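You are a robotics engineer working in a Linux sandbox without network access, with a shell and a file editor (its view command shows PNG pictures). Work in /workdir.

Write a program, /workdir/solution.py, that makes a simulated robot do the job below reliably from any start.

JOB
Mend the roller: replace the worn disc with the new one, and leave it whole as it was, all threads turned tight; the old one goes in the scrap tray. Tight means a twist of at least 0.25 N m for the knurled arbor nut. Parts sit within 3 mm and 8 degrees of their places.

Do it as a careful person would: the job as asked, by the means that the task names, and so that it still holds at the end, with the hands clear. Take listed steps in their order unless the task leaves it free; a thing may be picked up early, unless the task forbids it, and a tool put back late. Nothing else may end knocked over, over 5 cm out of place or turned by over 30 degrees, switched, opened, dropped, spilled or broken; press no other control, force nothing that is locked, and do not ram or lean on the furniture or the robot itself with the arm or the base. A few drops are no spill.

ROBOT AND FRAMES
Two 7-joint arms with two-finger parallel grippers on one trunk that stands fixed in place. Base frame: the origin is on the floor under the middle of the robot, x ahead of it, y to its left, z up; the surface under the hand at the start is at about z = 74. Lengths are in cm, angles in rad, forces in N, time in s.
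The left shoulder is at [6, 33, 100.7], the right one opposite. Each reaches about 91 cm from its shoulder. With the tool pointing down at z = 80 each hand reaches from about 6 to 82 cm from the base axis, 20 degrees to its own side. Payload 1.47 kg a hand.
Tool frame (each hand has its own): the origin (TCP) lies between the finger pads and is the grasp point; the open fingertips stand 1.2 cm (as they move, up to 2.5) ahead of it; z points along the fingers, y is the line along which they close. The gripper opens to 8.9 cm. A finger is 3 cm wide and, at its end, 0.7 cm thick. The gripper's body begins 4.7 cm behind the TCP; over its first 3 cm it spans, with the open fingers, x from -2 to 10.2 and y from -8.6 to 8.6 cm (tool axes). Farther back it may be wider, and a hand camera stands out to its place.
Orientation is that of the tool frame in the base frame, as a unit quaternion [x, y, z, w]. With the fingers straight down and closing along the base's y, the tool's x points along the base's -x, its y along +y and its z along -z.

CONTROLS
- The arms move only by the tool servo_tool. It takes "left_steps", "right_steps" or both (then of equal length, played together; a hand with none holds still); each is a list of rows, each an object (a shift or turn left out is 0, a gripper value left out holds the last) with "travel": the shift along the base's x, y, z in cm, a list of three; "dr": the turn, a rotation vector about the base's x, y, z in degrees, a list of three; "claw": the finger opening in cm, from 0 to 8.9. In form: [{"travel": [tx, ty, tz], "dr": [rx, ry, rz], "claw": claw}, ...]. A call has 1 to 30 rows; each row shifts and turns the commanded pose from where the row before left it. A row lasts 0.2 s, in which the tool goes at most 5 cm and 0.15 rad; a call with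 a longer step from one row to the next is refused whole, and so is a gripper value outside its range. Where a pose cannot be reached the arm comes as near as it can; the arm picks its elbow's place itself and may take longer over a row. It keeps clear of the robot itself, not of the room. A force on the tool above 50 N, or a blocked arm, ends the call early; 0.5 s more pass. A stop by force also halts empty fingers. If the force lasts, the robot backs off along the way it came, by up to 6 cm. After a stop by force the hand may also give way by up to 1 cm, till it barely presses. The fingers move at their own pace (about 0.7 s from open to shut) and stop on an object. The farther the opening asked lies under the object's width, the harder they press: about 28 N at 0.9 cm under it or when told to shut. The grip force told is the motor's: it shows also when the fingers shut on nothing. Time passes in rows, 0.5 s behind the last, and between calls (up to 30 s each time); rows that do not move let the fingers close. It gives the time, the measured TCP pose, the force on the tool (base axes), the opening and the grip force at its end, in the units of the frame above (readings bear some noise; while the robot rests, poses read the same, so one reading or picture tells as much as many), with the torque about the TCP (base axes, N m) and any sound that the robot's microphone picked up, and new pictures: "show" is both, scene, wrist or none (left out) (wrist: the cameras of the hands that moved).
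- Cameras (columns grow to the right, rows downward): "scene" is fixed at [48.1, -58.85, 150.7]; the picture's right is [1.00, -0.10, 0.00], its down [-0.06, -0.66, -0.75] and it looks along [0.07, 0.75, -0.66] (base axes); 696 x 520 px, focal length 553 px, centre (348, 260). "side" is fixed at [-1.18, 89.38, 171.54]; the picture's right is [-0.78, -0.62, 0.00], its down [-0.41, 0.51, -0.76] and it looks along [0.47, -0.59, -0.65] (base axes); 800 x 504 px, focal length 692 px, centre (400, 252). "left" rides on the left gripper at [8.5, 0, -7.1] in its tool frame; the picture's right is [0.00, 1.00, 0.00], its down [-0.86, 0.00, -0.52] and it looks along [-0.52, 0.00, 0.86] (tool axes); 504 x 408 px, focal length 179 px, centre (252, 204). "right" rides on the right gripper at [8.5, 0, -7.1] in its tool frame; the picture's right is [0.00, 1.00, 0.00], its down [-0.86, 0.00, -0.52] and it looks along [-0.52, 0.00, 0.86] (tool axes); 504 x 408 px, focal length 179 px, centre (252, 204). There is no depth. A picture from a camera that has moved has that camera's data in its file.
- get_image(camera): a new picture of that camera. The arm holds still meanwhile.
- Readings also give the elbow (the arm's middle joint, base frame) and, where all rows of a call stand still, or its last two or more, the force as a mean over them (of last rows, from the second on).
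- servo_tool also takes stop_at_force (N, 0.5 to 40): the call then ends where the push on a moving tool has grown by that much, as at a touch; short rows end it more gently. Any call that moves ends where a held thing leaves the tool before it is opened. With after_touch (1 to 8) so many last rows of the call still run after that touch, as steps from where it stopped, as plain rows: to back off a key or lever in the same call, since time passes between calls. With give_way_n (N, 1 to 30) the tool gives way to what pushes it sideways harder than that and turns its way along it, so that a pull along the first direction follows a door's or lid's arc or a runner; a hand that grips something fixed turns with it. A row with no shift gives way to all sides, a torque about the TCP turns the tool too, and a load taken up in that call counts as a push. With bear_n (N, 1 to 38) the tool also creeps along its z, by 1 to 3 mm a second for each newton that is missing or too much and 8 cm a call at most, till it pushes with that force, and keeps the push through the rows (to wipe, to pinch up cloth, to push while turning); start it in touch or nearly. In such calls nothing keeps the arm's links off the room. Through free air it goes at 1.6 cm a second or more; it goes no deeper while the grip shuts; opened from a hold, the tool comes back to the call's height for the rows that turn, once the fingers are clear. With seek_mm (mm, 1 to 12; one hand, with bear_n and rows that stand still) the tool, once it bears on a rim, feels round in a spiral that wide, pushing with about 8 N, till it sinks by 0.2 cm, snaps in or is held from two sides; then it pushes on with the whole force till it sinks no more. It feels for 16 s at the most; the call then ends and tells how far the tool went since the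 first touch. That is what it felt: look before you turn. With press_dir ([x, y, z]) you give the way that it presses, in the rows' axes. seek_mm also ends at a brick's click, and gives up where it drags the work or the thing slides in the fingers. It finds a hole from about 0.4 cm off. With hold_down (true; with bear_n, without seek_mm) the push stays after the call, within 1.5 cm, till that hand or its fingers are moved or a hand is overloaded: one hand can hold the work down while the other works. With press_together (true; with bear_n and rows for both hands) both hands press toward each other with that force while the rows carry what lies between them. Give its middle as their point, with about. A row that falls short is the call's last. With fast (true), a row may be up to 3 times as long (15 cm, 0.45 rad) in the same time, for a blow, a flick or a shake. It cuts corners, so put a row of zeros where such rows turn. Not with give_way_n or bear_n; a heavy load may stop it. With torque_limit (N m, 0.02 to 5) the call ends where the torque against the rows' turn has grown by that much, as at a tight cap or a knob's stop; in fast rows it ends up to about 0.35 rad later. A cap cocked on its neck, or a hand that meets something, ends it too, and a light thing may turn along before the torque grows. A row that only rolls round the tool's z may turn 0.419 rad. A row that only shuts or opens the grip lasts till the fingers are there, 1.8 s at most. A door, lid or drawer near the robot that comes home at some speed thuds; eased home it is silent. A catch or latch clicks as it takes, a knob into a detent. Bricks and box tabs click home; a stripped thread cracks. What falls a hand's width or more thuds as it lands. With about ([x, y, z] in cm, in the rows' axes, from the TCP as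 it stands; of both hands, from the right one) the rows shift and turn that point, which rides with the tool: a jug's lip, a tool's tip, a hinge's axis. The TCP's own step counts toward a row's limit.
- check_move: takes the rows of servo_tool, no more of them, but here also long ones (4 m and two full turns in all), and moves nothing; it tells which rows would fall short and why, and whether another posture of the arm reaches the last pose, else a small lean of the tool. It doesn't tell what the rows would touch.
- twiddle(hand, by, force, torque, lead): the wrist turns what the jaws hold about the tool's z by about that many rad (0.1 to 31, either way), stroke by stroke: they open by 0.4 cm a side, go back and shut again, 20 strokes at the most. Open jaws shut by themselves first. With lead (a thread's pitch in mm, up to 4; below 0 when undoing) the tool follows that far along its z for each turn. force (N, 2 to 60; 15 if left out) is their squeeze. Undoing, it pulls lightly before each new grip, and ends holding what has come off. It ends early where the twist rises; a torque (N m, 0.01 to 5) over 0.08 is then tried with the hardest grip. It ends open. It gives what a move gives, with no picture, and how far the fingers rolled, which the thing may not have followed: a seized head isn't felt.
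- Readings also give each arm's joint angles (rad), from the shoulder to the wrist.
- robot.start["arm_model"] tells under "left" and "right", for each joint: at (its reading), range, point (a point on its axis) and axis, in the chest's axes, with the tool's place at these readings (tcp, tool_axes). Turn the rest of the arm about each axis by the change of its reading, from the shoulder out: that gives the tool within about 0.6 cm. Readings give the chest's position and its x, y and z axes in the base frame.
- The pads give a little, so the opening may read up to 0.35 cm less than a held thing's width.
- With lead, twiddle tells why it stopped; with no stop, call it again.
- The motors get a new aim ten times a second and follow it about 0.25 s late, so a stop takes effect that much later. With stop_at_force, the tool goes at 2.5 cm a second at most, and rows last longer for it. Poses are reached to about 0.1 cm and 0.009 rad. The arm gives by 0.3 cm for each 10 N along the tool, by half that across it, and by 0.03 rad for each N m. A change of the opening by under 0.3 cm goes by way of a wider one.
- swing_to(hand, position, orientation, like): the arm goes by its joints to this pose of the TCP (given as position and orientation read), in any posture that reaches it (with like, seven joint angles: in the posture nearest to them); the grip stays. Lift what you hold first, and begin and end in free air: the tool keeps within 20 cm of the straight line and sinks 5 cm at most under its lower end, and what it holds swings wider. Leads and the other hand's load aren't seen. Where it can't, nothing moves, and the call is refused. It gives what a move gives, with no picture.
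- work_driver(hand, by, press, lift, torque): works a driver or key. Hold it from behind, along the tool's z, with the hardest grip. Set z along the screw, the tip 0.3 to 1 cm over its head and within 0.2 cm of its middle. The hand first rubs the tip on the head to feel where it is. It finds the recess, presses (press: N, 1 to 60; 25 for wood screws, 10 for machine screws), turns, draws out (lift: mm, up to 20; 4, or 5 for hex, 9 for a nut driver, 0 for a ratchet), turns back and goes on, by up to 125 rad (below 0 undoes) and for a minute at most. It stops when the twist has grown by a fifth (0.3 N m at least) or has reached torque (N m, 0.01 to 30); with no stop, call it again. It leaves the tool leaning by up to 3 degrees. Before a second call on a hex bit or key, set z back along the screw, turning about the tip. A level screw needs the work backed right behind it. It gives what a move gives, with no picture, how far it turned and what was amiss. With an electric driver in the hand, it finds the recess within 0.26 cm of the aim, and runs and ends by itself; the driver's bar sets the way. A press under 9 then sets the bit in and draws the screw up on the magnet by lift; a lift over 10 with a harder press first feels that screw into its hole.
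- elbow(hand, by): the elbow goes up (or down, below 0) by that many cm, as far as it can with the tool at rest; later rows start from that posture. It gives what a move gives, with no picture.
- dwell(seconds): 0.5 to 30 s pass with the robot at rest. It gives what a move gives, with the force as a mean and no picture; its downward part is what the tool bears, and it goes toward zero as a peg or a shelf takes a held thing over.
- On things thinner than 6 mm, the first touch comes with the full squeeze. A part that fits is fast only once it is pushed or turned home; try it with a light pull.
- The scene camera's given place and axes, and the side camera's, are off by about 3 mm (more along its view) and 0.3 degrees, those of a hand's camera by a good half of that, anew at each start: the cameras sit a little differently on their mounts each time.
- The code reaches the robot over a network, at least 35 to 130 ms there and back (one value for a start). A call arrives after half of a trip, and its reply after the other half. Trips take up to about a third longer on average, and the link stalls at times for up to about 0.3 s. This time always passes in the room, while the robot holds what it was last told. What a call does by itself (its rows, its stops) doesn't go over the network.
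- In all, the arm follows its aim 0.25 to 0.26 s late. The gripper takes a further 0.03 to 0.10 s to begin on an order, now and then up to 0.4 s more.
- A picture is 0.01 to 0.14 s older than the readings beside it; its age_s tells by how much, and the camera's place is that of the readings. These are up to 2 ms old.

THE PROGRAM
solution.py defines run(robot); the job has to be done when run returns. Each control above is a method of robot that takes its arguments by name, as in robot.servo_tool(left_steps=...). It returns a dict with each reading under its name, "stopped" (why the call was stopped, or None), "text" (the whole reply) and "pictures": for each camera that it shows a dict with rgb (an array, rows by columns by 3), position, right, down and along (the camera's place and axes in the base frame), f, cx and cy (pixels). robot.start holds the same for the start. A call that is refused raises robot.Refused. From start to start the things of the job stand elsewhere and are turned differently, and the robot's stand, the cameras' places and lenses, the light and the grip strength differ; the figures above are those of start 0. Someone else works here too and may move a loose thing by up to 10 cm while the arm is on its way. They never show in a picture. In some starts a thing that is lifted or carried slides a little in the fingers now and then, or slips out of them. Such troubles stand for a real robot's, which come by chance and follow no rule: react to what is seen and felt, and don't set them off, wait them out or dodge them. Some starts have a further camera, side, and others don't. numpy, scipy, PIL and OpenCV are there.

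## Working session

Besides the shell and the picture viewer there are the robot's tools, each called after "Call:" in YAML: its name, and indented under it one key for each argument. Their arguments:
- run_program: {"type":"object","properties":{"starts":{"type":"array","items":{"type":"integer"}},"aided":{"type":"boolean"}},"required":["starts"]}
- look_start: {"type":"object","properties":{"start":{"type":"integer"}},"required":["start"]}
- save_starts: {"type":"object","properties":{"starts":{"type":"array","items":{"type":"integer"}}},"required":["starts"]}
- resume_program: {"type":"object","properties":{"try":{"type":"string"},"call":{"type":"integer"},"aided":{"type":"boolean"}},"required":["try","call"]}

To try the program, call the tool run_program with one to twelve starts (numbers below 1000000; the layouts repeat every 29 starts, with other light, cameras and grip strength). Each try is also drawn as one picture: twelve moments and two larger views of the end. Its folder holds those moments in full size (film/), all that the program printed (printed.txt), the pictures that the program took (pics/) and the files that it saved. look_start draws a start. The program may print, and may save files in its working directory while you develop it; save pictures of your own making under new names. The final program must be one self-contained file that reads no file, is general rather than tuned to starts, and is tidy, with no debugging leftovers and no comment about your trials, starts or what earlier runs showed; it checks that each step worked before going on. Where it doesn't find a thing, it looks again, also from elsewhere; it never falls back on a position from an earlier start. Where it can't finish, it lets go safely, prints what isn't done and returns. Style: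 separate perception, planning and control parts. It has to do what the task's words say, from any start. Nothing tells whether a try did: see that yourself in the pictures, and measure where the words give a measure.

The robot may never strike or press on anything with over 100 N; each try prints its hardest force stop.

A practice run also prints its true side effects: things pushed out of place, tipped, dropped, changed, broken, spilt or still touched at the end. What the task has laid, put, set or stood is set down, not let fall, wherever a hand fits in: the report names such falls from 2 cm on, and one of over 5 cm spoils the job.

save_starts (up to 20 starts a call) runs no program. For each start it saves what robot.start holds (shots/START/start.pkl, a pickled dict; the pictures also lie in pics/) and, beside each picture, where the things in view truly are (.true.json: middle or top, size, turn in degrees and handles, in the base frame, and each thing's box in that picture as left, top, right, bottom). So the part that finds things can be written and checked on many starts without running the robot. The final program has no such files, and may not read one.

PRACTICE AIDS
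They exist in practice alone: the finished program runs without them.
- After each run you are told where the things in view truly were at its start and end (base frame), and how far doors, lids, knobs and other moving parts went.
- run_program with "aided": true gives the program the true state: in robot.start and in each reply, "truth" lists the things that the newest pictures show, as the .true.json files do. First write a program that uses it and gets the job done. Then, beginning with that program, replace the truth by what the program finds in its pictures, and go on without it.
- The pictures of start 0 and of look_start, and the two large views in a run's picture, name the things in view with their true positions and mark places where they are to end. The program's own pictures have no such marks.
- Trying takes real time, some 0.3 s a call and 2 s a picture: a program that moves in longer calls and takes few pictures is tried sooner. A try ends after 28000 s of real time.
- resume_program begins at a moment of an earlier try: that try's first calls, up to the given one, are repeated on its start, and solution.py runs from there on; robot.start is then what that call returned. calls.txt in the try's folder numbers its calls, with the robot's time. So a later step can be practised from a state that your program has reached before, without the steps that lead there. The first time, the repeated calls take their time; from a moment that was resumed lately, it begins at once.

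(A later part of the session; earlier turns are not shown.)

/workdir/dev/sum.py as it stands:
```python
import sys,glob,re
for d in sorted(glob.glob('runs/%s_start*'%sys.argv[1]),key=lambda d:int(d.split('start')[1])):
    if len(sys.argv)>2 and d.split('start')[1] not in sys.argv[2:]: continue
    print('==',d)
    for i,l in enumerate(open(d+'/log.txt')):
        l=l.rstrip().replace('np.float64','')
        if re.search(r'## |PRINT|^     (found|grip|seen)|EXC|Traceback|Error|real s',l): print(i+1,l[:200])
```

```bash
cd /workdir && sed -n 259,275p runs/020_start5/log.txt | cut -c1-200; echo; sed -n 276,286p runs/020_start0/log.txt | cut -c1-220; echo; sed -n 284,299p runs/020_start16/log.txt | cut -c1-200; cat exp/scoop.py; ls runs | head -60 | tr '\n' ' '
```

```text
     found askew [43.52, 16.25, 75.05] 180  TRUE [43.5, 16.2, 75.1] tilt 180
>> regrasp disc
#180 check every row is in reach
#181 t561 l 30r [-6.12, 2.63, -4.26] claw 3.2 g- -> p[38.66, 20.83, 83.11] h38.4 lean[24.4, -30.4] F[-0.2, 0.7, -0.4] gap3.19 q7 -0.8  
#182 t563 l 4r [-0.24, 0.1, -0.17] g- -> p[38.5, 20.84, 83.0] h44.6 lean[28.3, -28.6] F[0.6, -0.3, 0.6] gap3.19 q7 -0.9  
#183 t566 l 13r [-0.01, 0.04, -4.94] g6.0 -> p[38.5, 20.93, 78.02] h44.9 lean[28.6, -28.6] F[-0.1, 0.1, 0.0] gap3.19 q7 -1.2  
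#184 t568 l 7r [-0.02, -0.05, -0.96] g6.0 -> p[38.49, 20.82, 77.32] h45.4 lean[29.0, -28.7] F[1.1, -0.1, 0.3] gap3.19 q7 -1.3 STOP stopped in row 7 (left hand): the force on the tool changed by as muc
#185 t569 l 1r [0.0, 0.0, 0.1] g10.0 -> p[38.5, 20.84, 77.42] h45.4 lean[29.0, -28.7] F[-0.7, -1.1, 1.2] gap3.19 q7 -1.2  
#186 t570 l 4r [0.91, -0.89, 0.23] g6.0 -> p[39.49, 20.0, 77.71] h45.0 lean[28.7, -28.6] F[0.2, -0.9, 0.2] gap3.19 q7 -1.2  
#187 t572 l 7r [0.62, -0.74, 0.11] g6.0 -> p[40.04, 19.21, 77.77] h45.0 lean[28.7, -28.6] F[0.2, 0.3, 0.0] gap3.19 q7 -1.2  
#188 t574 l 8r [0.35, -0.24, 1.05] g6.0 -> p[40.31, 18.94, 78.82] h45.0 lean[28.7, -28.6] F[0.4, -0.2, 0.0] gap3.19 q7 -1.2  
#189 t577 l 10r [0.51, -0.39, 1.2] g6.0 -> p[40.83, 18.49, 80.05] h45.0 lean[28.7, -28.6] F[-0.8, 0.6, -0.6] gap3.19 q7 -1.1  
#190 t580 l 13r [0.62, -0.58, 1.67] g6.0 -> p[41.55, 18.03, 81.76] h44.9 lean[28.3, -28.8] F[1.0, -0.2, -0.1] gap3.19 q7 -1.0  
#191 t583 l 13r [0.61, -0.82, 1.56] g6.0 -> p[42.15, 17.16, 83.29] h45.0 lean[28.7, -28.6] F[-0.7, 0.3, 0.0] gap3.19 q7 -0.9  
#192 t585 l 1r [0.0, 0.0, 0.0] claw 0.0 g- -> p[42.16, 17.15, 83.3] h45.4 lean[28.8, -28.4] F[0.8, 0.1, 0.0] gap0.00 q7 -0.9  
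#193 t586 l 1r [0.0, 0.0, 0.0] claw 3.2 g- -> p[42.16, 17.15, 83.29] h45.4 lean[28.8, -28.4] F[0.7, -0.7, -0.2] gap3.20 q7 -0.9  
PRINT Trying again: the fingers did not close on the disc.

     found askew [58.73, 0.89, 75.06] 180  TRUE [58.8, 0.9, 75.1] tilt 180
>> regrasp worn disc
#198 check every row is in reach
#199 t611 l 2r [0.0, 0.0, 2.03] g- -> p[60.59, 2.98, 89.51] h-134.0 lean[0.2, 0.1] F[-0.2, -0.3, -0.7] gap8.88 q7 -2.0  
#200 t614 l 12r [-8.7, -2.32, -6.55] claw 3.2 g- -> p[51.92, 0.52, 83.07] h-90.1 lean[40.5, -0.2] F[0.8, -0.1, -0.4] gap3.12 q7 -0.9  
#201 t617 l 13r [-0.02, 0.11, -5.0] g6.0 -> p[51.91, 0.7, 78.07] h-90.2 lean[40.5, 0.1] F[0.4, 0.0, -0.6] gap3.12 q7 -0.9  
#202 t619 l 7r [-0.02, -0.04, -1.0] g6.0 -> p[51.88, 0.6, 77.3] h-90.1 lean[40.4, -0.2] F[-1.5, 0.6, 4.4] gap3.14 q7 -0.8  
#203 t620 l 4r [1.32, 0.03, 0.1] g6.0 -> p[52.05, 0.58, 77.28] h-90.1 lean[40.4, -0.2] F[-0.8, -0.1, 3.2] gap3.14 q7 -0.8 STOP stopped in row 3 (left hand): the force on the tool changed by as much as w 
#204 t622 l 15r [2.14, 0.08, 0.19] g6.0 -> p[52.3, 0.6, 77.23] h-89.8 lean[40.5, 0.1] F[0.3, 0.5, 3.3] gap3.12 q7 -0.8 STOP stopped in row 4 (left hand): the force on the tool changed by as much as w 
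#205 t623 l 1r [0.0, 0.0, 0.1] g10.0 -> p[52.31, 0.6, 77.25] h-89.9 lean[40.6, 0.1] F[1.2, -1.2, 1.6] gap3.12 q7 -0.8  
PRINT Trying again: the left hand met something on its way.

     found askew [62.94, 23.92, 75.03] 180  TRUE [63.0, 23.9, 75.1] tilt 180
>> regrasp disc
#198 check every row is in reach
#199 t575 l 30r [-8.71, 17.43, -15.9] claw 3.2 g- -> p[58.22, 28.64, 83.12] h45.1 lean[28.8, -28.8] F[0.9, -0.1, 0.4] gap3.24 q7 -0.7  
#200 t578 l 13r [-0.12, 0.07, -5.08] g6.0 -> p[58.02, 28.73, 77.96] h45.1 lean[28.5, -28.5] F[0.3, 0.2, -0.8] gap3.24 q7 -0.9  
#201 t581 l 7r [0.06, -0.0, -0.92] g6.0 -> p[58.13, 28.77, 77.34] h44.7 lean[28.6, -28.7] F[0.1, 0.6, 0.5] gap3.24 q7 -0.9 STOP stopped in row 7 (left hand): the force on the tool changed by as much a
#202 t582 l 1r [0.0, 0.0, 0.1] g10.0 -> p[58.11, 28.74, 77.34] h44.6 lean[28.5, -28.9] F[0.9, 0.5, 0.3] gap3.24 q7 -0.9  
#203 t583 l 4r [0.92, -0.94, 0.29] g6.0 -> p[58.98, 27.78, 77.62] h45.1 lean[28.7, -28.6] F[1.0, 0.8, 0.0] gap3.24 q7 -0.9  
#204 t585 l 7r [0.73, -0.68, 0.22] g6.0 -> p[59.66, 27.08, 77.86] h45.1 lean[28.7, -28.6] F[-0.8, 1.5, -0.1] gap3.24 q7 -0.8  
#205 t587 l 8r [0.33, -0.26, 0.98] g6.0 -> p[60.0, 26.89, 78.86] h45.1 lean[28.5, -28.3] F[0.0, 0.0, -0.5] gap3.24 q7 -0.8  
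#206 t590 l 9r [0.41, -0.5, 1.18] g6.0 -> p[60.45, 26.35, 80.02] h45.1 lean[28.8, -28.6] F[0.6, 0.6, -0.3] gap3.24 q7 -0.7  
#207 t593 l 13r [0.6, -0.59, 1.72] g6.0 -> p[61.2, 25.66, 81.73] h45.1 lean[28.8, -28.6] F[0.2, 0.8, -0.2] gap3.24 q7 -0.7  
#208 t596 l 13r [0.56, -0.61, 1.61] g6.0 -> p[61.64, 25.03, 83.31] h44.7 lean[28.6, -28.9] F[0.6, -1.3, 1.0] gap3.24 q7 -0.6  
#209 t597 l 1r [0.0, 0.0, 0.0] claw 0.0 g- -> p[61.64, 25.05, 83.3] h44.8 lean[28.6, -28.8] F[0.9, 1.1, 0.3] gap0.00 q7 -0.6  
#210 t598 l 1r [0.0, 0.0, 0.0] claw 3.2 g- -> p[61.64, 25.05, 83.29] h44.8 lean[28.6, -28.8] F[-0.1, -0.5, -0.2] gap3.23 q7 -0.6  
PRINT Trying again: the fingers did not close on the disc.

def dirn(a): return np.array([np.cos(a), np.sin(a), 0.0])
def slanted(pose, toward, angle): return Pose(spin(angle*np.cross(-UP, dirn(toward))) @ pose.R, pose.p)
def tilt_to(arm, goal, step=3.0):
    start = arm.pose; v = spin_vector(goal.R @ start.R.T)
    n = int(np.ceil(1.5*max(length(v)/0.14, length(goal.p-start.p)/step, 1)))
    sh = np.linspace(0,1,n+1); sh = sh*sh*(3-2*sh)
    return arm.play([{"travel": ((goal.p-start.p)*d).tolist(), "dr": np.degrees(v*d).tolist()} for d in np.diff(sh)])
def disc(job):
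    for cam in ('scene','left','right'):
        job.rig.picture(cam)
        o=[t for t in _S['truth'] if t['name']=='disc' and length(np.array(t['centre'][:2])-job.layout.arbor[:2])>2]
        if o: return o[0]
def show(job, name, A):
    t=disc(job)
    _log('   ##', name, t and (t['centre'], t['tilt'], t['foot_top_z']), 'q', _np(A.reading('joint angles'),1), 'T', A.reading('ft_torque'))
def check(A, poses):
    rows=[]; last=A.pose
    for q in poses:
        rows.append({"travel":(q.p-last.p).tolist(),"dr":np.degrees(spin_vector(q.R@last.R.T)).tolist()}); last=q
    r=A.rig.robot.r.check_move(**{A.side+'_steps':rows})
    _log('CHECK', {k:v for k,v in r.items() if k not in ('pictures','truth')})
def _exp(robot):
    job = Job(robot); views = job.survey(); lay = job.layout
    known = [(lay.arbor[:2], 11), (lay.parts[0].pose.p[:2], 7), (lay.tray.p[:2], 14.0)]
    lay.open_map = open_bench(lay.grid, views, known)
    part=lay.parts[0]; A=job.worker; sg=1.0 if A.side=='left' else -1.0
    spot=lay.free_spot([A.side], part); _log('spot',spot)
    for k in range(4):
        t=disc(job)
        if t['tilt']>170: break
        part.pose=Pose.level(np.array(t['centre'])+[0,0,1.1]); part.where=ON_BENCH
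        job.persist(job.pick, A, part)
        az=bearing(A.side,spot)+(-1 if spot[1]>lay.arbor[1] else 1)*1.9
        job.travel(A, hand_pose([*spot,99],az))
        A.load=None
        check(A,[slanted(hand_pose([*spot,92],az),az,1.0),slanted(hand_pose([*spot,92],az),az,2.0)])
        tilt_to(A, slanted(hand_pose([*spot,92],az),az,2.0)); A.set_fingers(8.9)
        tilt_to(A, hand_pose([*spot,99],az)); show(job,'dropped',A)
    t=disc(job); c=np.array([*t['centre'][:2],74.0])
    if t['tilt']<170: return
    az=bearing(A.side,c)+(-1 if c[1]>lay.arbor[1] else 1)*1.3
    if dirn(az)@(lay.arbor-c)<0: az-=2*(-1 if c[1]>lay.arbor[1] else 1)*1.3
    hand=-np.sign(wrap(az-bearing(A.side,c)))
    def H(back,height,gap,az,hand):
        R=slanted(hand_pose(c,az+hand*np.pi/2),az,np.pi/4).R
        tip=np.array([0,-np.sign(R[2,1])*gap/2,finger_reach(gap)])
        return Pose(R,c-back*dirn(az)+height*UP-R@tip)
    G=3.2
    job.travel(A, hand_pose([*H(6.2,0,G,az,hand).p[:2],99],az+hand*np.pi/2),G)
    check(A,[H(6.2,12,G,az,hand),H(6.2,0.5,G,az,hand),H(1,7,G,az,hand)])
    A.move(H(6.2,12,G,az,hand)); A.feel_down(H(6.2,0.5,G,az,hand),0.8); z0=A.pose.p[2]-H(6.2,0.5,G,az,hand).p[2]; _log('touch',z0); show(job,'touched',A)
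    A.approach(A.pose.shifted(0.1*UP),step=0.05); A.approach(A.pose.shifted(2.3*dirn(az)),step=0.15,guard=6.0); A.look(); show(job,'under',A)
    p0=A.pose
    for fw,up in ((0.4,1.0),(1.0,2.2),(1.9,3.9),(2.9,5.5)):
        A.approach(p0.shifted(fw*dirn(az)+up*UP),step=0.2,guard=6.0); A.look(); show(job,'lift',A)
    A.set_fingers(0.0); A.look(); show(job,'shut',A)
    A.rise(6.0); show(job,'up',A)
    if A.gap<0.8: return
    A.move(hand_pose([*c[:2],89],az+hand*np.pi/2)); A.look(); show(job,'hanging',A)
    az2=az+np.pi; hand2=-hand
    A.move(H(1.6,10.0,1.2,az2,hand2)); show(job,'swung',A)
    A.approach(H(1.6,5.0,1.2,az2,hand2),step=0.15,guard=4.0); show(job,'rim down',A)
    A.set_fingers(2.0); show(job,'loose',A); A.set_fingers(G); show(job,'open',A)
    for back,h in ((2.6,4.0),(3.4,2.2),(3.8,0.75)):
        A.approach(H(back,h,G,az2,hand2),step=0.2,guard=6.0); show(job,'lower',A)
    A.approach(H(7.0,0.75,G,az2,hand2),step=0.2,guard=6.0); A.rise(5.0); show(job,'done',A)
def run(robot):
    _S['truth']=robot.start.get('truth')
    try: _exp(_Proxy(robot))
    except Exception: _log(_tb.format_exc())
004_start0 005_start0 006_start0 007_start23 008_start0 009_start0 010_start0 013_start0 014_start1 014_start23 014_start3 014_start6 015_start10 015_start11 015_start12 015_start13 015_start14 015_start15 015_start2 015_start4 015_start5 015_start7 015_start8 015_start9 016_start14 016_start2 016_start9 017_start14 017_start2 017_start5 017_start9 018_start0 018_start10 018_start11 018_start13 018_start14 018_start15 018_start2 018_start3 018_start4 018_start5 018_start8 018_start9 019_start11 019_start13 019_start23 019_start8 020_start0 020_start14 020_start16 020_start17 020_start2 020_start3 020_start4 020_start5 020_start7 020_start9 
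```

```bash
cd /workdir && grep -v "image\|dwell" runs/017_start5/log.txt | sed -n '/touch/,$p' | head -60 | cut -c1-210; grep -B5 "^touch" runs/017_start5/log.txt | cut -c1-200; grep "^touch" runs/01[67]*/log.txt
```

```text
touch -0.09338044355196473
   ## touched ([40.4, 5.3, 75.1], 180, [74.0, 76.2]) q [0.8, 0.4, 0.4, 2.2, -1.1, 1.1, 1.0] T [-0.02  0.    0.04]
#33 t75 l 2r [0.0, 0.0, 0.1] g5.0 -> p[34.86, 1.39, 77.38] h-54.6 lean[33.0, 23.6] F[-0.3, -0.5, -0.2] gap3.24 q7 1.0  
#34 t79 l 16r [1.87, 1.34, 0.0] g6.0 -> p[36.74, 2.67, 77.37] h-54.5 lean[33.0, 23.6] F[0.1, 0.0, -1.0] gap3.24 q7 1.0  
   ## under ([40.7, 5.4, 75.1], 180, [74.0, 76.2]) q [0.8, 0.4, 0.3, 2.3, -1.1, 1.1, 1.0] T [-0.02 -0.01 -0.03]
#38 t82 l 6r [0.33, 0.23, 1.0] g6.0 -> p[37.02, 2.88, 78.49] h-54.6 lean[32.9, 23.5] F[-0.2, 0.7, -1.6] gap3.24 q7 1.0  
   ## lift ([40.9, 5.5, 75.4], 171, [73.2, 77.5]) q [0.8, 0.4, 0.3, 2.3, -1.1, 1.1, 1.0] T [-0.04 -0.01 -0.02]
#42 t85 l 7r [0.53, 0.36, 1.1] g6.0 -> p[37.65, 3.22, 79.61] h-54.6 lean[33.0, 23.5] F[0.1, 0.0, -0.1] gap3.24 q7 1.0  
   ## lift ([41.4, 5.8, 75.7], 161, [72.4, 79.0]) q [0.8, 0.3, 0.3, 2.3, -1.1, 1.1, 1.0] T [-0.03  0.    0.02]
#46 t89 l 10r [0.63, 0.56, 1.69] g6.0 -> p[38.22, 3.75, 81.3] h-54.6 lean[32.9, 23.5] F[0.0, -0.1, -1.1] gap3.24 q7 0.9  
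   ## lift ([41.8, 6.1, 76.4], 149, [71.8, 80.9]) q [0.7, 0.3, 0.3, 2.3, -1.1, 1.1, 0.9] T [-0.04 -0.01 -0.02]
#50 t93 l 10r [0.87, 0.61, 1.58] g6.0 -> p[39.05, 4.48, 82.89] h-54.6 lean[33.0, 23.5] F[-0.3, 0.8, -0.2] gap3.24 q7 0.9  
   ## lift ([42.4, 6.6, 77.1], 140, [71.6, 82.5]) q [0.7, 0.2, 0.3, 2.3, -1.1, 1.0, 0.9] T [-0.01 -0.02 -0.01]
#54 t96 l 1r [0.0, 0.0, 0.0] claw 0.0 g- -> p[39.05, 4.47, 82.84] h-54.6 lean[32.8, 23.8] F[0.1, -1.2, -0.3] gap0.99 q7 0.8  
   ## shut ([42.8, 6.9, 77.4], 134, [71.6, 83.2]) q [0.7, 0.2, 0.3, 2.3, -1.1, 1.1, 0.8] T [-0.05  0.03  0.01]
#58 t100 l 12r [0.0, 0.0, 6.0] g10.0 -> p[39.14, 4.44, 88.87] h-54.6 lean[32.9, 23.8] F[0.4, 1.1, -2.4] gap0.99 q7 0.7  
   ## up ([42.9, 6.9, 83.5], 134, [77.7, 89.3]) q [0.7, 0.1, 0.4, 2.3, -0.9, 1.1, 0.7] T [-0.07  0.11 -0.03]
#60 t103 l 9r [1.26, 0.86, 0.13] g- -> p[40.32, 5.37, 89.11] h-54.3 lean[0.4, 0.0] F[-0.3, -0.1, -2.4] gap0.99 q7 -0.3  
   ## hanging ([39.9, 4.7, 82.0], 89, [75.0, 89.1]) q [0.5, 0.0, 0.2, 2.3, 0.0, 0.9, -0.3] T [-0.02 -0.01  0.  ]
#64 t107 l 9r [2.49, 1.67, -2.83] g- -> p[42.93, 6.92, 86.16] h-54.1 lean[-32.6, -23.6] F[0.2, -0.5, -1.6] gap0.99 q7 -0.9  
   ## swung ([38.7, 3.6, 81.6], 45, [75.8, 87.4]) q [0.2, 0.4, 0.1, 1.9, 0.6, 1.4, -0.9] T [ 0.06 -0.11  0.01]
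#66 t113 l 30r [-0.12, 0.09, -4.38] g4.0 -> p[42.86, 6.97, 82.63] h-54.3 lean[-32.9, -23.7] F[-0.6, -0.6, -1.1] gap0.99 q7 -0.9 STOP stopped in row 26 (left hand): the force on the tool changed by as much as  
   ## rim down ([38.6, 3.6, 78.2], 44, [72.5, 83.9]) q [0.2, 0.5, 0.1, 1.9, 0.6, 1.3, -0.9] T [ 0.08 -0.09  0.01]
#68 t114 l 1r [0.0, 0.0, 0.0] claw 2.0 g- -> p[42.91, 6.97, 82.65] h-54.2 lean[-32.9, -23.7] F[0.5, 0.3, -0.6] gap1.98 q7 -0.9  
   ## loose ([38.8, 3.7, 78.0], 41, [72.5, 83.5]) q [0.2, 0.5, 0.1, 1.9, 0.6, 1.3, -0.9] T [-0.02 -0.06  0.01]
#70 t115 l 1r [0.0, 0.0, 0.0] claw 3.2 g- -> p[42.86, 6.97, 82.6] h-54.2 lean[-32.9, -23.7] F[-0.4, 0.2, -0.7] gap3.18 q7 -0.9  
   ## open ([39.0, 3.8, 77.8], 38, [72.6, 83.0]) q [0.2, 0.5, 0.1, 1.9, 0.6, 1.3, -0.9] T [-0.04  0.02  0.02]
#72 t118 l 9r [0.17, 0.22, -1.7] g6.0 -> p[43.02, 7.17, 80.92] h-54.6 lean[-33.1, -23.4] F[0.6, 0.8, 1.0] gap3.18 q7 -1.0  
   ## lower ([38.8, 3.7, 75.1], 0, [74.0, 76.2]) q [0.2, 0.5, 0.1, 1.9, 0.6, 1.3, -1.0] T [0.03 0.01 0.01]
#74 t120 l 10r [0.66, 0.48, -1.82] g6.0 -> p[43.72, 7.65, 79.11] h-54.3 lean[-32.9, -23.7] F[-0.1, 0.3, 0.7] gap3.18 q7 -1.0  
   ## lower ([38.8, 3.7, 75.1], 0, [74.0, 76.2]) q [0.2, 0.6, 0.1, 1.9, 0.6, 1.3, -1.0] T [0.02 0.02 0.03]
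#76 t122 l 8r [0.29, 0.24, -1.46] g6.0 -> p[43.84, 7.79, 78.45] h-54.1 lean[-32.6, -23.8] F[0.0, 0.3, 0.7] gap3.18 q7 -1.0 STOP stopped in row 6 (left hand): the force on the tool changed by as much as w 
   ## lower ([38.8, 3.7, 75.1], 0, [74.0, 76.2]) q [0.2, 0.6, 0.1, 1.9, 0.6, 1.3, -1.0] T [ 0.02 -0.23  0.06]
#78 t124 l 18r [2.77, 1.96, -0.8] g6.0 -> p[44.03, 7.84, 78.45] h-54.0 lean[-32.3, -23.8] F[-2.3, -1.0, 1.4] gap3.18 q7 -1.0 STOP stopped in row 4 (left hand): the force on the tool changed by as much as w 
#79 t126 l 10r [0.0, 0.0, 5.0] g10.0 -> p[44.08, 7.82, 83.41] h-54.5 lean[-32.9, -23.4] F[1.0, -0.1, 0.5] gap3.18 q7 -0.9  
   ## done ([38.8, 3.7, 75.1], 0, [74.0, 76.2]) q [0.2, 0.5, 0.1, 1.9, 0.6, 1.3, -0.9] T [ 0.02 -0.01 -0.01]
#28 t63 l 26r [-7.74, -12.81, 0.06] claw 3.2 g- -> p[34.77, 1.25, 99.06] h-54.6 lean[-0.1, 0.1] F[0.0, 0.8, -0.6] gap3.22 q7 -0.1  
CHECK {'stopped': None, 'text': 'every row is in reach', 'every row is in reach': ''}
#29 t66 l 9r [0.07, 0.06, -10.16] g- -> p[34.86, 1.37, 88.88] h-54.0 lean[32.9, 23.5] F[0.3, -0.8, -0.1] gap3.22 q7 0.8  
#30 t71 l 22r [-0.02, -0.06, -10.88] g4.0 -> p[34.98, 1.37, 78.11] h-54.5 lean[33.0, 23.6] F[0.2, -0.6, 0.0] gap3.22 q7 1.0  
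#31 t74 l 16r [-0.14, -0.06, -1.51] g4.0 -> p[34.79, 1.33, 77.31] h-54.6 lean[33.0, 23.6] F[0.5, 0.3, 1.7] gap3.20 q7 1.0 STOP stopped in row 12 (left hand): the force on the tool changed by as much a
touch -0.09338044355196473
runs/017_start14/log.txt:touch -0.10338044355196985
runs/017_start2/log.txt:touch -0.08338044355197383
runs/017_start5/log.txt:touch -0.09338044355196473
```

```bash
cd /workdir && python3 dev/sum.py 020 3 9 14 | cut -c1-190 | awk 'NR<75'; echo; python3 dev/sum.py 020 7 17 2 | cut -c1-170 | grep -v seen
```

```text
== runs/020_start3
63    ## DROP nut far 2.3 z 99 moving
64 PRINT Trying again: the nut was dropped on purpose.
86      seen [([20.61, -18.16, 75.66], 62, (0.97)), ([20.81, -19.37, 76.1], 62, (0.95)), ([21.44, -15.2, 76.94], 62, (0.93))]  TRUE [17.8, -30.4, 74.7] tilt 38
102      seen [([75.99, -11.12, 75.96], 77, (3.63)), ([76.38, -11.07, 72.75], 102, (2.64)), ([74.3, -11.1, 77.7], 99, (2.58))]  TRUE [17.8, -30.4, 74.7] tilt 37
103      found askew [75.99, -11.12, 75.98] 77  TRUE [17.8, -30.4, 74.7] tilt 37
115 PRINT Trying again: the fingers did not close on the nut.
138      seen [([57.09, -29.73, 73.45], 90, (0.94)), ([57.49, -27.65, 72.56], 89, (0.83)), ([57.87, -27.31, 73.37], 90, (0.77))]  TRUE [17.8, -30.4, 74.7] tilt 36
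156      seen [([58.13, -23.61, 75.11], 107, (0.77)), ([57.84, -23.38, 74.36], 88, (0.68)), ([57.72, -23.0, 72.52], 91, (0.6))]  TRUE [17.8, -30.4, 74.7] tilt 35
174      seen [([62.18, -34.42, 76.36], 58, (-0.45)), ([59.14, -31.41, 75.33], 111, (-0.8)), ([59.58, -31.42, 76.82], 72, (-0.86))]  TRUE [17.8, -30.4, 74.7] tilt 36
193      seen [([78.15, -10.94, 76.43], 72, (2.65)), ([78.43, -11.57, 76.91], 74, (1.2)), ([80.15, -11.12, 77.01], 64, (1.08))]  TRUE [17.8, -30.4, 74.7] tilt 36
194      found askew [78.15, -10.94, 75.96] 72  TRUE [17.8, -30.4, 74.7] tilt 36
207 PRINT Trying again: the fingers did not close on the nut.
230      seen [([67.88, -34.42, 76.76], 63, (-0.62)), ([69.5, -34.15, 76.68], 60, (-0.79)), ([69.4, -34.42, 76.76], 121, (-0.92))]  TRUE [17.8, -30.4, 74.7] tilt 35
248      seen [([73.43, -35.17, 76.18], 88, (-0.7)), ([73.24, -34.19, 76.68], 58, (-0.84)), ([73.22, -35.32, 75.31], 98, (-1.11))]  TRUE [17.8, -30.4, 74.7] tilt 35
266      seen [([58.62, -30.61, 75.85], 84, (0.04)), ([58.9, -30.56, 76.01], 95, (-0.07)), ([58.44, -31.51, 75.54], 119, (-0.14))]  TRUE [17.8, -30.4, 74.7] tilt 36
285      seen [([78.42, -10.95, 77.41], 77, (2.1)), ([80.14, -10.49, 78.28], 58, (0.94)), ([79.52, -12.5, 74.52], 72, (0.87))]  TRUE [17.8, -30.4, 74.7] tilt 36
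302      seen [([60.94, -9.86, 74.79], 5, (-9.0)), ([60.46, -10.0, 75.6], 56, (-9.0)), ([59.94, -10.36, 76.02], 120, (-9.0))]  TRUE [17.8, -30.4, 74.7] tilt 36
303      found askew [78.42, -10.95, 77.41] 77  TRUE [17.8, -30.4, 74.7] tilt 36
315 PRINT Trying again: the fingers did not close on the nut.
338      seen [([72.83, -34.91, 75.27], 80, (-0.76)), ([72.98, -34.95, 76.25], 80, (-0.77)), ([72.27, -34.45, 76.12], 73, (-0.87))]  TRUE [17.8, -30.4, 74.7] tilt 35
356      seen [([58.39, -31.37, 75.63], 118, (0.55)), ([58.06, -30.89, 74.36], 122, (0.52)), ([58.52, -31.36, 75.68], 84, (-0.11))]  TRUE [17.8, -30.4, 74.7] tilt 35
374      seen [([50.41, -19.28, 80.41], 96, (-0.39)), ([48.65, -18.59, 78.97], 74, (-0.44)), ([49.8, -19.31, 79.01], 89, (-0.45))]  TRUE [17.8, -30.4, 74.7] tilt 36
397      seen [([57.92, -30.07, 72.72], 90, (0.7)), ([57.85, -29.22, 71.97], 90, (0.69)), ([57.87, -27.28, 72.05], 90, (0.68))]  TRUE [17.8, -30.4, 74.7] tilt 36
415      seen [([57.27, -22.32, 74.44], 92, (0.81)), ([57.98, -23.56, 74.18], 89, (0.67)), ([58.27, -22.55, 75.68], 114, (0.46))]  TRUE [17.8, -30.4, 74.7] tilt 36
437      seen [([69.5, -35.02, 75.58], 81, (-0.68)), ([69.51, -35.07, 76.78], 81, (-0.71)), ([70.82, -35.23, 74.75], 107, (-0.71))]  TRUE [17.8, -30.5, 74.7] tilt 36
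455      seen []  TRUE [17.8, -30.5, 74.7] tilt 36
477      seen [([61.93, -8.46, 74.53], 89, (-0.86)), ([61.78, -9.75, 75.77], 96, (-0.86)), ([61.54, -8.86, 73.89], 99, (-0.88))]  TRUE [17.8, -30.5, 74.7] tilt 35
495      seen [([50.46, -19.06, 76.49], 69, (-0.27)), ([50.32, -21.06, 77.01], 99, (-0.39)), ([49.65, -21.16, 76.87], 99, (-0.53))]  TRUE [17.8, -30.5, 74.7] tilt 36
496      found askew [57.27, -22.32, 75.99] 92  TRUE [17.8, -30.5, 74.7] tilt 36
508 PRINT Trying again: the fingers did not close on the nut.
531      seen []  TRUE [17.8, -30.4, 74.7] tilt 37
549      seen []  TRUE [17.8, -30.4, 74.7] tilt 38
571      seen []  TRUE [17.8, -30.4, 74.7] tilt 36
589      seen [([57.36, -28.7, 80.04], 88, (0.29)), ([57.81, -27.2, 73.1], 93, (0.28)), ([58.04, -27.36, 72.74], 87, (0.21))]  TRUE [17.8, -30.4, 74.7] tilt 36
607      seen [([45.59, -23.12, 74.36], 92, (-0.02)), ([45.83, -22.4, 77.15], 85, (-0.21)), ([45.66, -22.74, 74.59], 88, (-0.26))]  TRUE [17.8, -30.4, 74.7] tilt 35
629      seen [([57.8, -23.88, 73.26], 88, (-0.34)), ([57.81, -23.24, 72.15], 92, (-0.51)), ([57.99, -23.25, 71.86], 88, (-0.53))]  TRUE [17.8, -30.4, 74.7] tilt 37
647      seen [([57.38, -28.56, 77.84], 91, (1.15)), ([57.88, -27.18, 78.49], 90, (1.08)), ([57.1, -29.22, 74.61], 88, (-9.0))]  TRUE [17.8, -30.4, 74.7] tilt 36
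648      found askew [57.38, -28.56, 77.47] 91  TRUE [17.8, -30.4, 74.7] tilt 36
660 PRINT Trying again: the fingers did not close on the nut.
683      seen []  TRUE [17.8, -30.4, 74.7] tilt 35
701      seen []  TRUE [17.8, -30.4, 74.7] tilt 35
719      seen [([57.63, -26.47, 75.08], 93, (0.25)), ([58.12, -30.43, 75.45], 92, (-0.34)), ([57.95, -27.05, 74.4], 86, (-0.63))]  TRUE [17.8, -30.5, 74.7] tilt 36
742      seen []  TRUE [17.8, -30.5, 74.7] tilt 35
760      seen []  TRUE [17.8, -30.5, 74.7] tilt 35
782      seen [([57.88, -24.47, 73.95], 90, (0.65)), ([57.78, -24.48, 73.41], 90, (0.55)), ([57.33, -23.23, 74.33], 93, (-0.34))]  TRUE [17.8, -30.5, 74.7] tilt 36
800      seen [([63.22, -8.89, 76.29], 64, (-0.93)), ([60.65, -12.31, 76.25], 62, (-1.08)), ([60.36, -11.58, 75.76], 59, (-1.26))]  TRUE [17.8, -30.5, 74.7] tilt 36
822      seen [([56.11, -12.41, 74.82], 91, (-0.57)), ([56.9, -12.42, 74.28], 91, (-0.59)), ([57.8, -12.63, 74.33], 93, (-0.66))]  TRUE [17.8, -30.5, 74.7] tilt 36
840      seen [([60.26, -11.6, 75.3], 90, (-9.0)), ([60.91, -11.28, 76.49], 91, (-9.0)), ([60.15, -11.59, 75.53], 92, (-9.0))]  TRUE [17.8, -30.5, 74.7] tilt 35
841      found askew [57.88, -24.47, 75.96] 90  TRUE [17.8, -30.5, 74.7] tilt 35
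846 PRINT Trying again: the right hand did not get to where it was sent.
850 PRINT Trying again: the right hand did not get to where it was sent.
854 PRINT Trying again: the right hand did not get to where it was sent.
858 PRINT Trying again: the right hand did not get to where it was sent.
859 PRINT Stopped: the step 'set aside' failed again and again. Not done: the worn disc is not in the tray; the new disc is not fitted; the roller is not whole and tight.
862 PRINT Trying again: the right hand did not get to where it was sent.
864 PRINT Trying again: the right hand did not get to where it was sent.
866 PRINT Trying again: the right hand did not get to where it was sent.
869 real s 2825
== runs/020_start9
74    ## DROP nut far 2.2 z 98 moving
75 PRINT Trying again: the nut was dropped on purpose.
97      seen []  TRUE [51.5, -17.0, 93.0] tilt 0
112      seen [([71.72, -16.92, 77.91], 98, (2.79)), ([71.65, -17.35, 70.38], 80, (1.93)), ([71.49, -16.63, 77.23], 84, (1.74))]  TRUE [51.5, -17.0, 93.0] tilt 0
113      found askew [71.72, -16.92, 77.91] 98  TRUE [51.5, -17.0, 93.0] tilt 0
124 PRINT Trying again: the fingers did not close on the nut.
147      seen [([58.16, -12.58, 75.53], 102, (0.88)), ([57.66, -13.88, 74.76], 91, (0.7)), ([56.79, -12.59, 72.76], 90, (0.62))]  TRUE [51.5, -17.0, 93.0] tilt 0
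165      seen [([51.02, -33.14, 73.45], 87, (0.04)), ([51.15, -32.78, 76.73], 86, (-0.14)), ([50.82, -32.44, 75.9], 89, (-0.28))]  TRUE [51.5, -17.0, 93.0] tilt 0
183      seen [([57.93, -21.36, 74.71], 88, (0.23)), ([58.58, -21.11, 77.9], 108, (0.21)), ([57.95, -21.26, 74.43], 88, (0.16))]  TRUE [51.5, -17.0, 93.0] tilt 0
205      seen [([81.92, -22.22, 73.89], 94, (1.77)), ([82.44, -24.7, 73.38], 94, (1.68)), ([82.6, -22.35, 71.5], 90, (1.51))]  TRUE [51.5, -17.0, 93.0] tilt 0
222      seen [([86.94, -21.27, 76.74], 82, (1.95)), ([87.09, -21.06, 77.93], 102, (1.91)), ([86.8, -21.14, 77.75], 102, (1.8))]  TRUE [51.5, -17.0, 93.0] tilt 0
223      found askew [86.94, -21.27, 76.74] 82  TRUE [51.5, -17.0, 93.0] tilt 0
229 PRINT Trying again: the right hand met something on its way down.
258 PRINT Trying again: the right hand met something on its way down.

== runs/020_start2
75    ## DROP nut far 3.5 z 98 moving
76 PRINT Trying again: the nut was dropped on purpose.
99      found askew [51.78, 12.38, 74.95] 0  TRUE [51.8, 12.4, 75.0] tilt 0
110      grip [([-1.52, 0.0, 2.48], [52.0, 0.0])]
213    ## DROP worn disc far 6.5 z 99 moving
214 PRINT Trying again: the worn disc was dropped on purpose.
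234      found askew [63.91, -10.08, 75.45] 180  TRUE [63.9, -10.1, 75.5] tilt 180
261    ## DROP disc far 17.5 z 91 tilt 34
263 PRINT Trying again: the disc was dropped on purpose.
282      found on the bench [63.78, 31.55, 75.05] 0  TRUE [63.8, 31.6, 75.1] tilt 0
307    ## DROP disc far 14.6 z 94 tilt 47
309 PRINT Trying again: the disc was dropped on purpose.
328      found on the bench [66.49, 28.08, 75.05] 0  TRUE [66.5, 28.1, 75.1] tilt 0
471 PRINT Trying again: the spacer does not go onto the arbor.
548 PRINT Trying again: the spacer does not go onto the arbor.
623 PRINT Trying again: the spacer does not go onto the arbor.
658    ## DROP spacer far 10.2 z 92 tilt 56
660 PRINT Trying again: the spacer was dropped on purpose.
684      found askew [67.91, 19.92, 74.71] 8  TRUE [68.1, 20.1, 75.2] tilt 158
696      grip [([-1.25, 0.0, 2.3], [45.0, 0.0])]
713 PRINT Trying again: the left hand met something on its way down.
737      found on the bench [60.46, 29.21, 74.45] 0  TRUE [60.5, 29.2, 74.5] tilt 180
805 PRINT Trying again: the spacer does not go onto the arbor.
1011 PRINT The roller is mended and tight, and the worn disc is in the tray.
1012 real s 2420
== runs/020_start7
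74    ## DROP nut far 13.8 z 94 tilt 31
76 PRINT Trying again: the nut was dropped on purpose.
99      found askew [54.04, -2.98, 74.95] 0  TRUE [54.0, -3.0, 75.0] tilt 0
110      grip [([0.12, 0.0, 2.45], [-22.0, 0.0])]
139    ## DROP flange far 14.9 z 94 tilt 33
141 PRINT Trying again: the flange was dropped on purpose.
162      found on the bench [42.57, 5.71, 74.45] 0  TRUE [42.6, 5.7, 74.5] tilt 0
188    ## DROP disc far 9.2 z 97 tilt 37
190 PRINT Trying again: the disc was dropped on purpose.
219      found askew [19.74, 17.16, 75.05] 180  TRUE [19.8, 17.2, 73.9] tilt 180
229 PRINT Trying again: the left hand met something on its way.
248      found askew [19.75, 17.24, 75.05] 180  TRUE [19.8, 17.2, 73.9] tilt 180
257 PRINT Trying again: the left hand met something on its way.
277      found askew [19.82, 17.22, 75.05] 180  TRUE [19.9, 17.2, 73.9] tilt 180
287 PRINT Trying again: the left hand met something on its way.
306      found askew [19.87, 17.22, 75.05] 180  TRUE [19.9, 17.2, 73.9] tilt 180
320 PRINT Trying again: the fingers did not close on the disc.
368      found askew [23.37, 17.26, 78.96] 88  TRUE [19.2, 18.0, 73.9] tilt 180
379 PRINT Trying again: the fingers did not close on the disc.
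414      found askew [19.22, 18.08, 75.05] 180  TRUE [19.3, 18.1, 73.9] tilt 180
424 PRINT Trying again: the left hand met something on its way.
472      found askew [19.22, 18.07, 75.05] 180  TRUE [19.3, 18.1, 73.9] tilt 180
481 PRINT Trying again: the left hand met something on its way.
530      found askew [19.27, 18.09, 75.05] 180  TRUE [19.4, 18.1, 73.9] tilt 180
540 PRINT Trying again: the left hand met something on its way.
576      found askew [19.31, 18.09, 75.05] 180  TRUE [19.4, 18.1, 73.9] tilt 180
585 PRINT Trying again: the left hand met something on its way.
586 PRINT Stopped: the step 'set aside' failed again and again. Not done: the worn disc is not in the tray; the new disc is not fitted; the roller is not whole and tight.
590 real s 1989
== runs/020_start17
121    ## DROP disc far 6.5 z 99 moving
122 PRINT Trying again: the disc was dropped on purpose.
140      found on the bench [39.96, 7.57, 75.05] 0  TRUE [40.0, 7.6, 75.1] tilt 0
190    ## DROP worn disc far 20.0 z 91 tilt 50
192 PRINT Trying again: the worn disc was dropped on purpose.
211      found on the bench [61.88, 2.15, 75.45] 0  TRUE [61.9, 2.1, 75.5] tilt 0
235 PRINT Trying again: the worn disc slipped out of the fingers.
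254      found on the bench [61.5, 2.18, 75.45] 0  TRUE [61.5, 2.1, 75.5] tilt 0
326    ## DROP disc far 9.4 z 97 moving
327 PRINT Trying again: the disc was dropped on purpose.
351      found askew [59.62, 30.95, 75.95] 11  TRUE [59.6, 31.0, 75.8] tilt 9
362      grip [([0.0, 0.0, 2.75], [0.0, 0.0])]
368 PRINT Trying again: the disc slipped out of the fingers.
387      found on the bench [58.5, 36.04, 75.05] 0  TRUE [58.5, 36.0, 75.1] tilt 0
409    ## DROP disc far 4.2 z 99 moving
410 PRINT Trying again: the disc was dropped on purpose.
429      found askew [58.13, 39.53, 75.05] 180  TRUE [58.1, 39.5, 75.1] tilt 180
438 PRINT Trying again: the left hand met something on its way.
458      found askew [58.13, 39.52, 75.05] 180  TRUE [58.1, 39.5, 75.1] tilt 180
467 PRINT Trying again: the left hand met something on its way.
487      found askew [58.13, 39.51, 75.05] 180  TRUE [58.1, 39.5, 75.1] tilt 180
503 PRINT Trying again: the fingers did not close on the disc.
522      found on the bench [59.08, 37.75, 75.05] 0  TRUE [59.1, 37.7, 75.1] tilt 180
534 PRINT Trying again: the left hand met something on its way down.
554      found askew [59.11, 37.75, 75.05] 180  TRUE [59.1, 37.7, 75.1] tilt 180
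569 PRINT Trying again: the fingers did not close on the disc.
588      found askew [59.64, 36.64, 75.05] 180  TRUE [59.6, 36.7, 75.1] tilt 180
597 PRINT Trying again: the left hand met something on its way.
617      found askew [59.66, 36.63, 75.05] 180  TRUE [59.6, 36.7, 75.1] tilt 180
626 PRINT Trying again: the left hand met something on its way.
627 PRINT Stopped: the step 'put on' failed again and again. Not done: the new disc is not fitted; the roller is not whole and tight.
631 real s 1767
```

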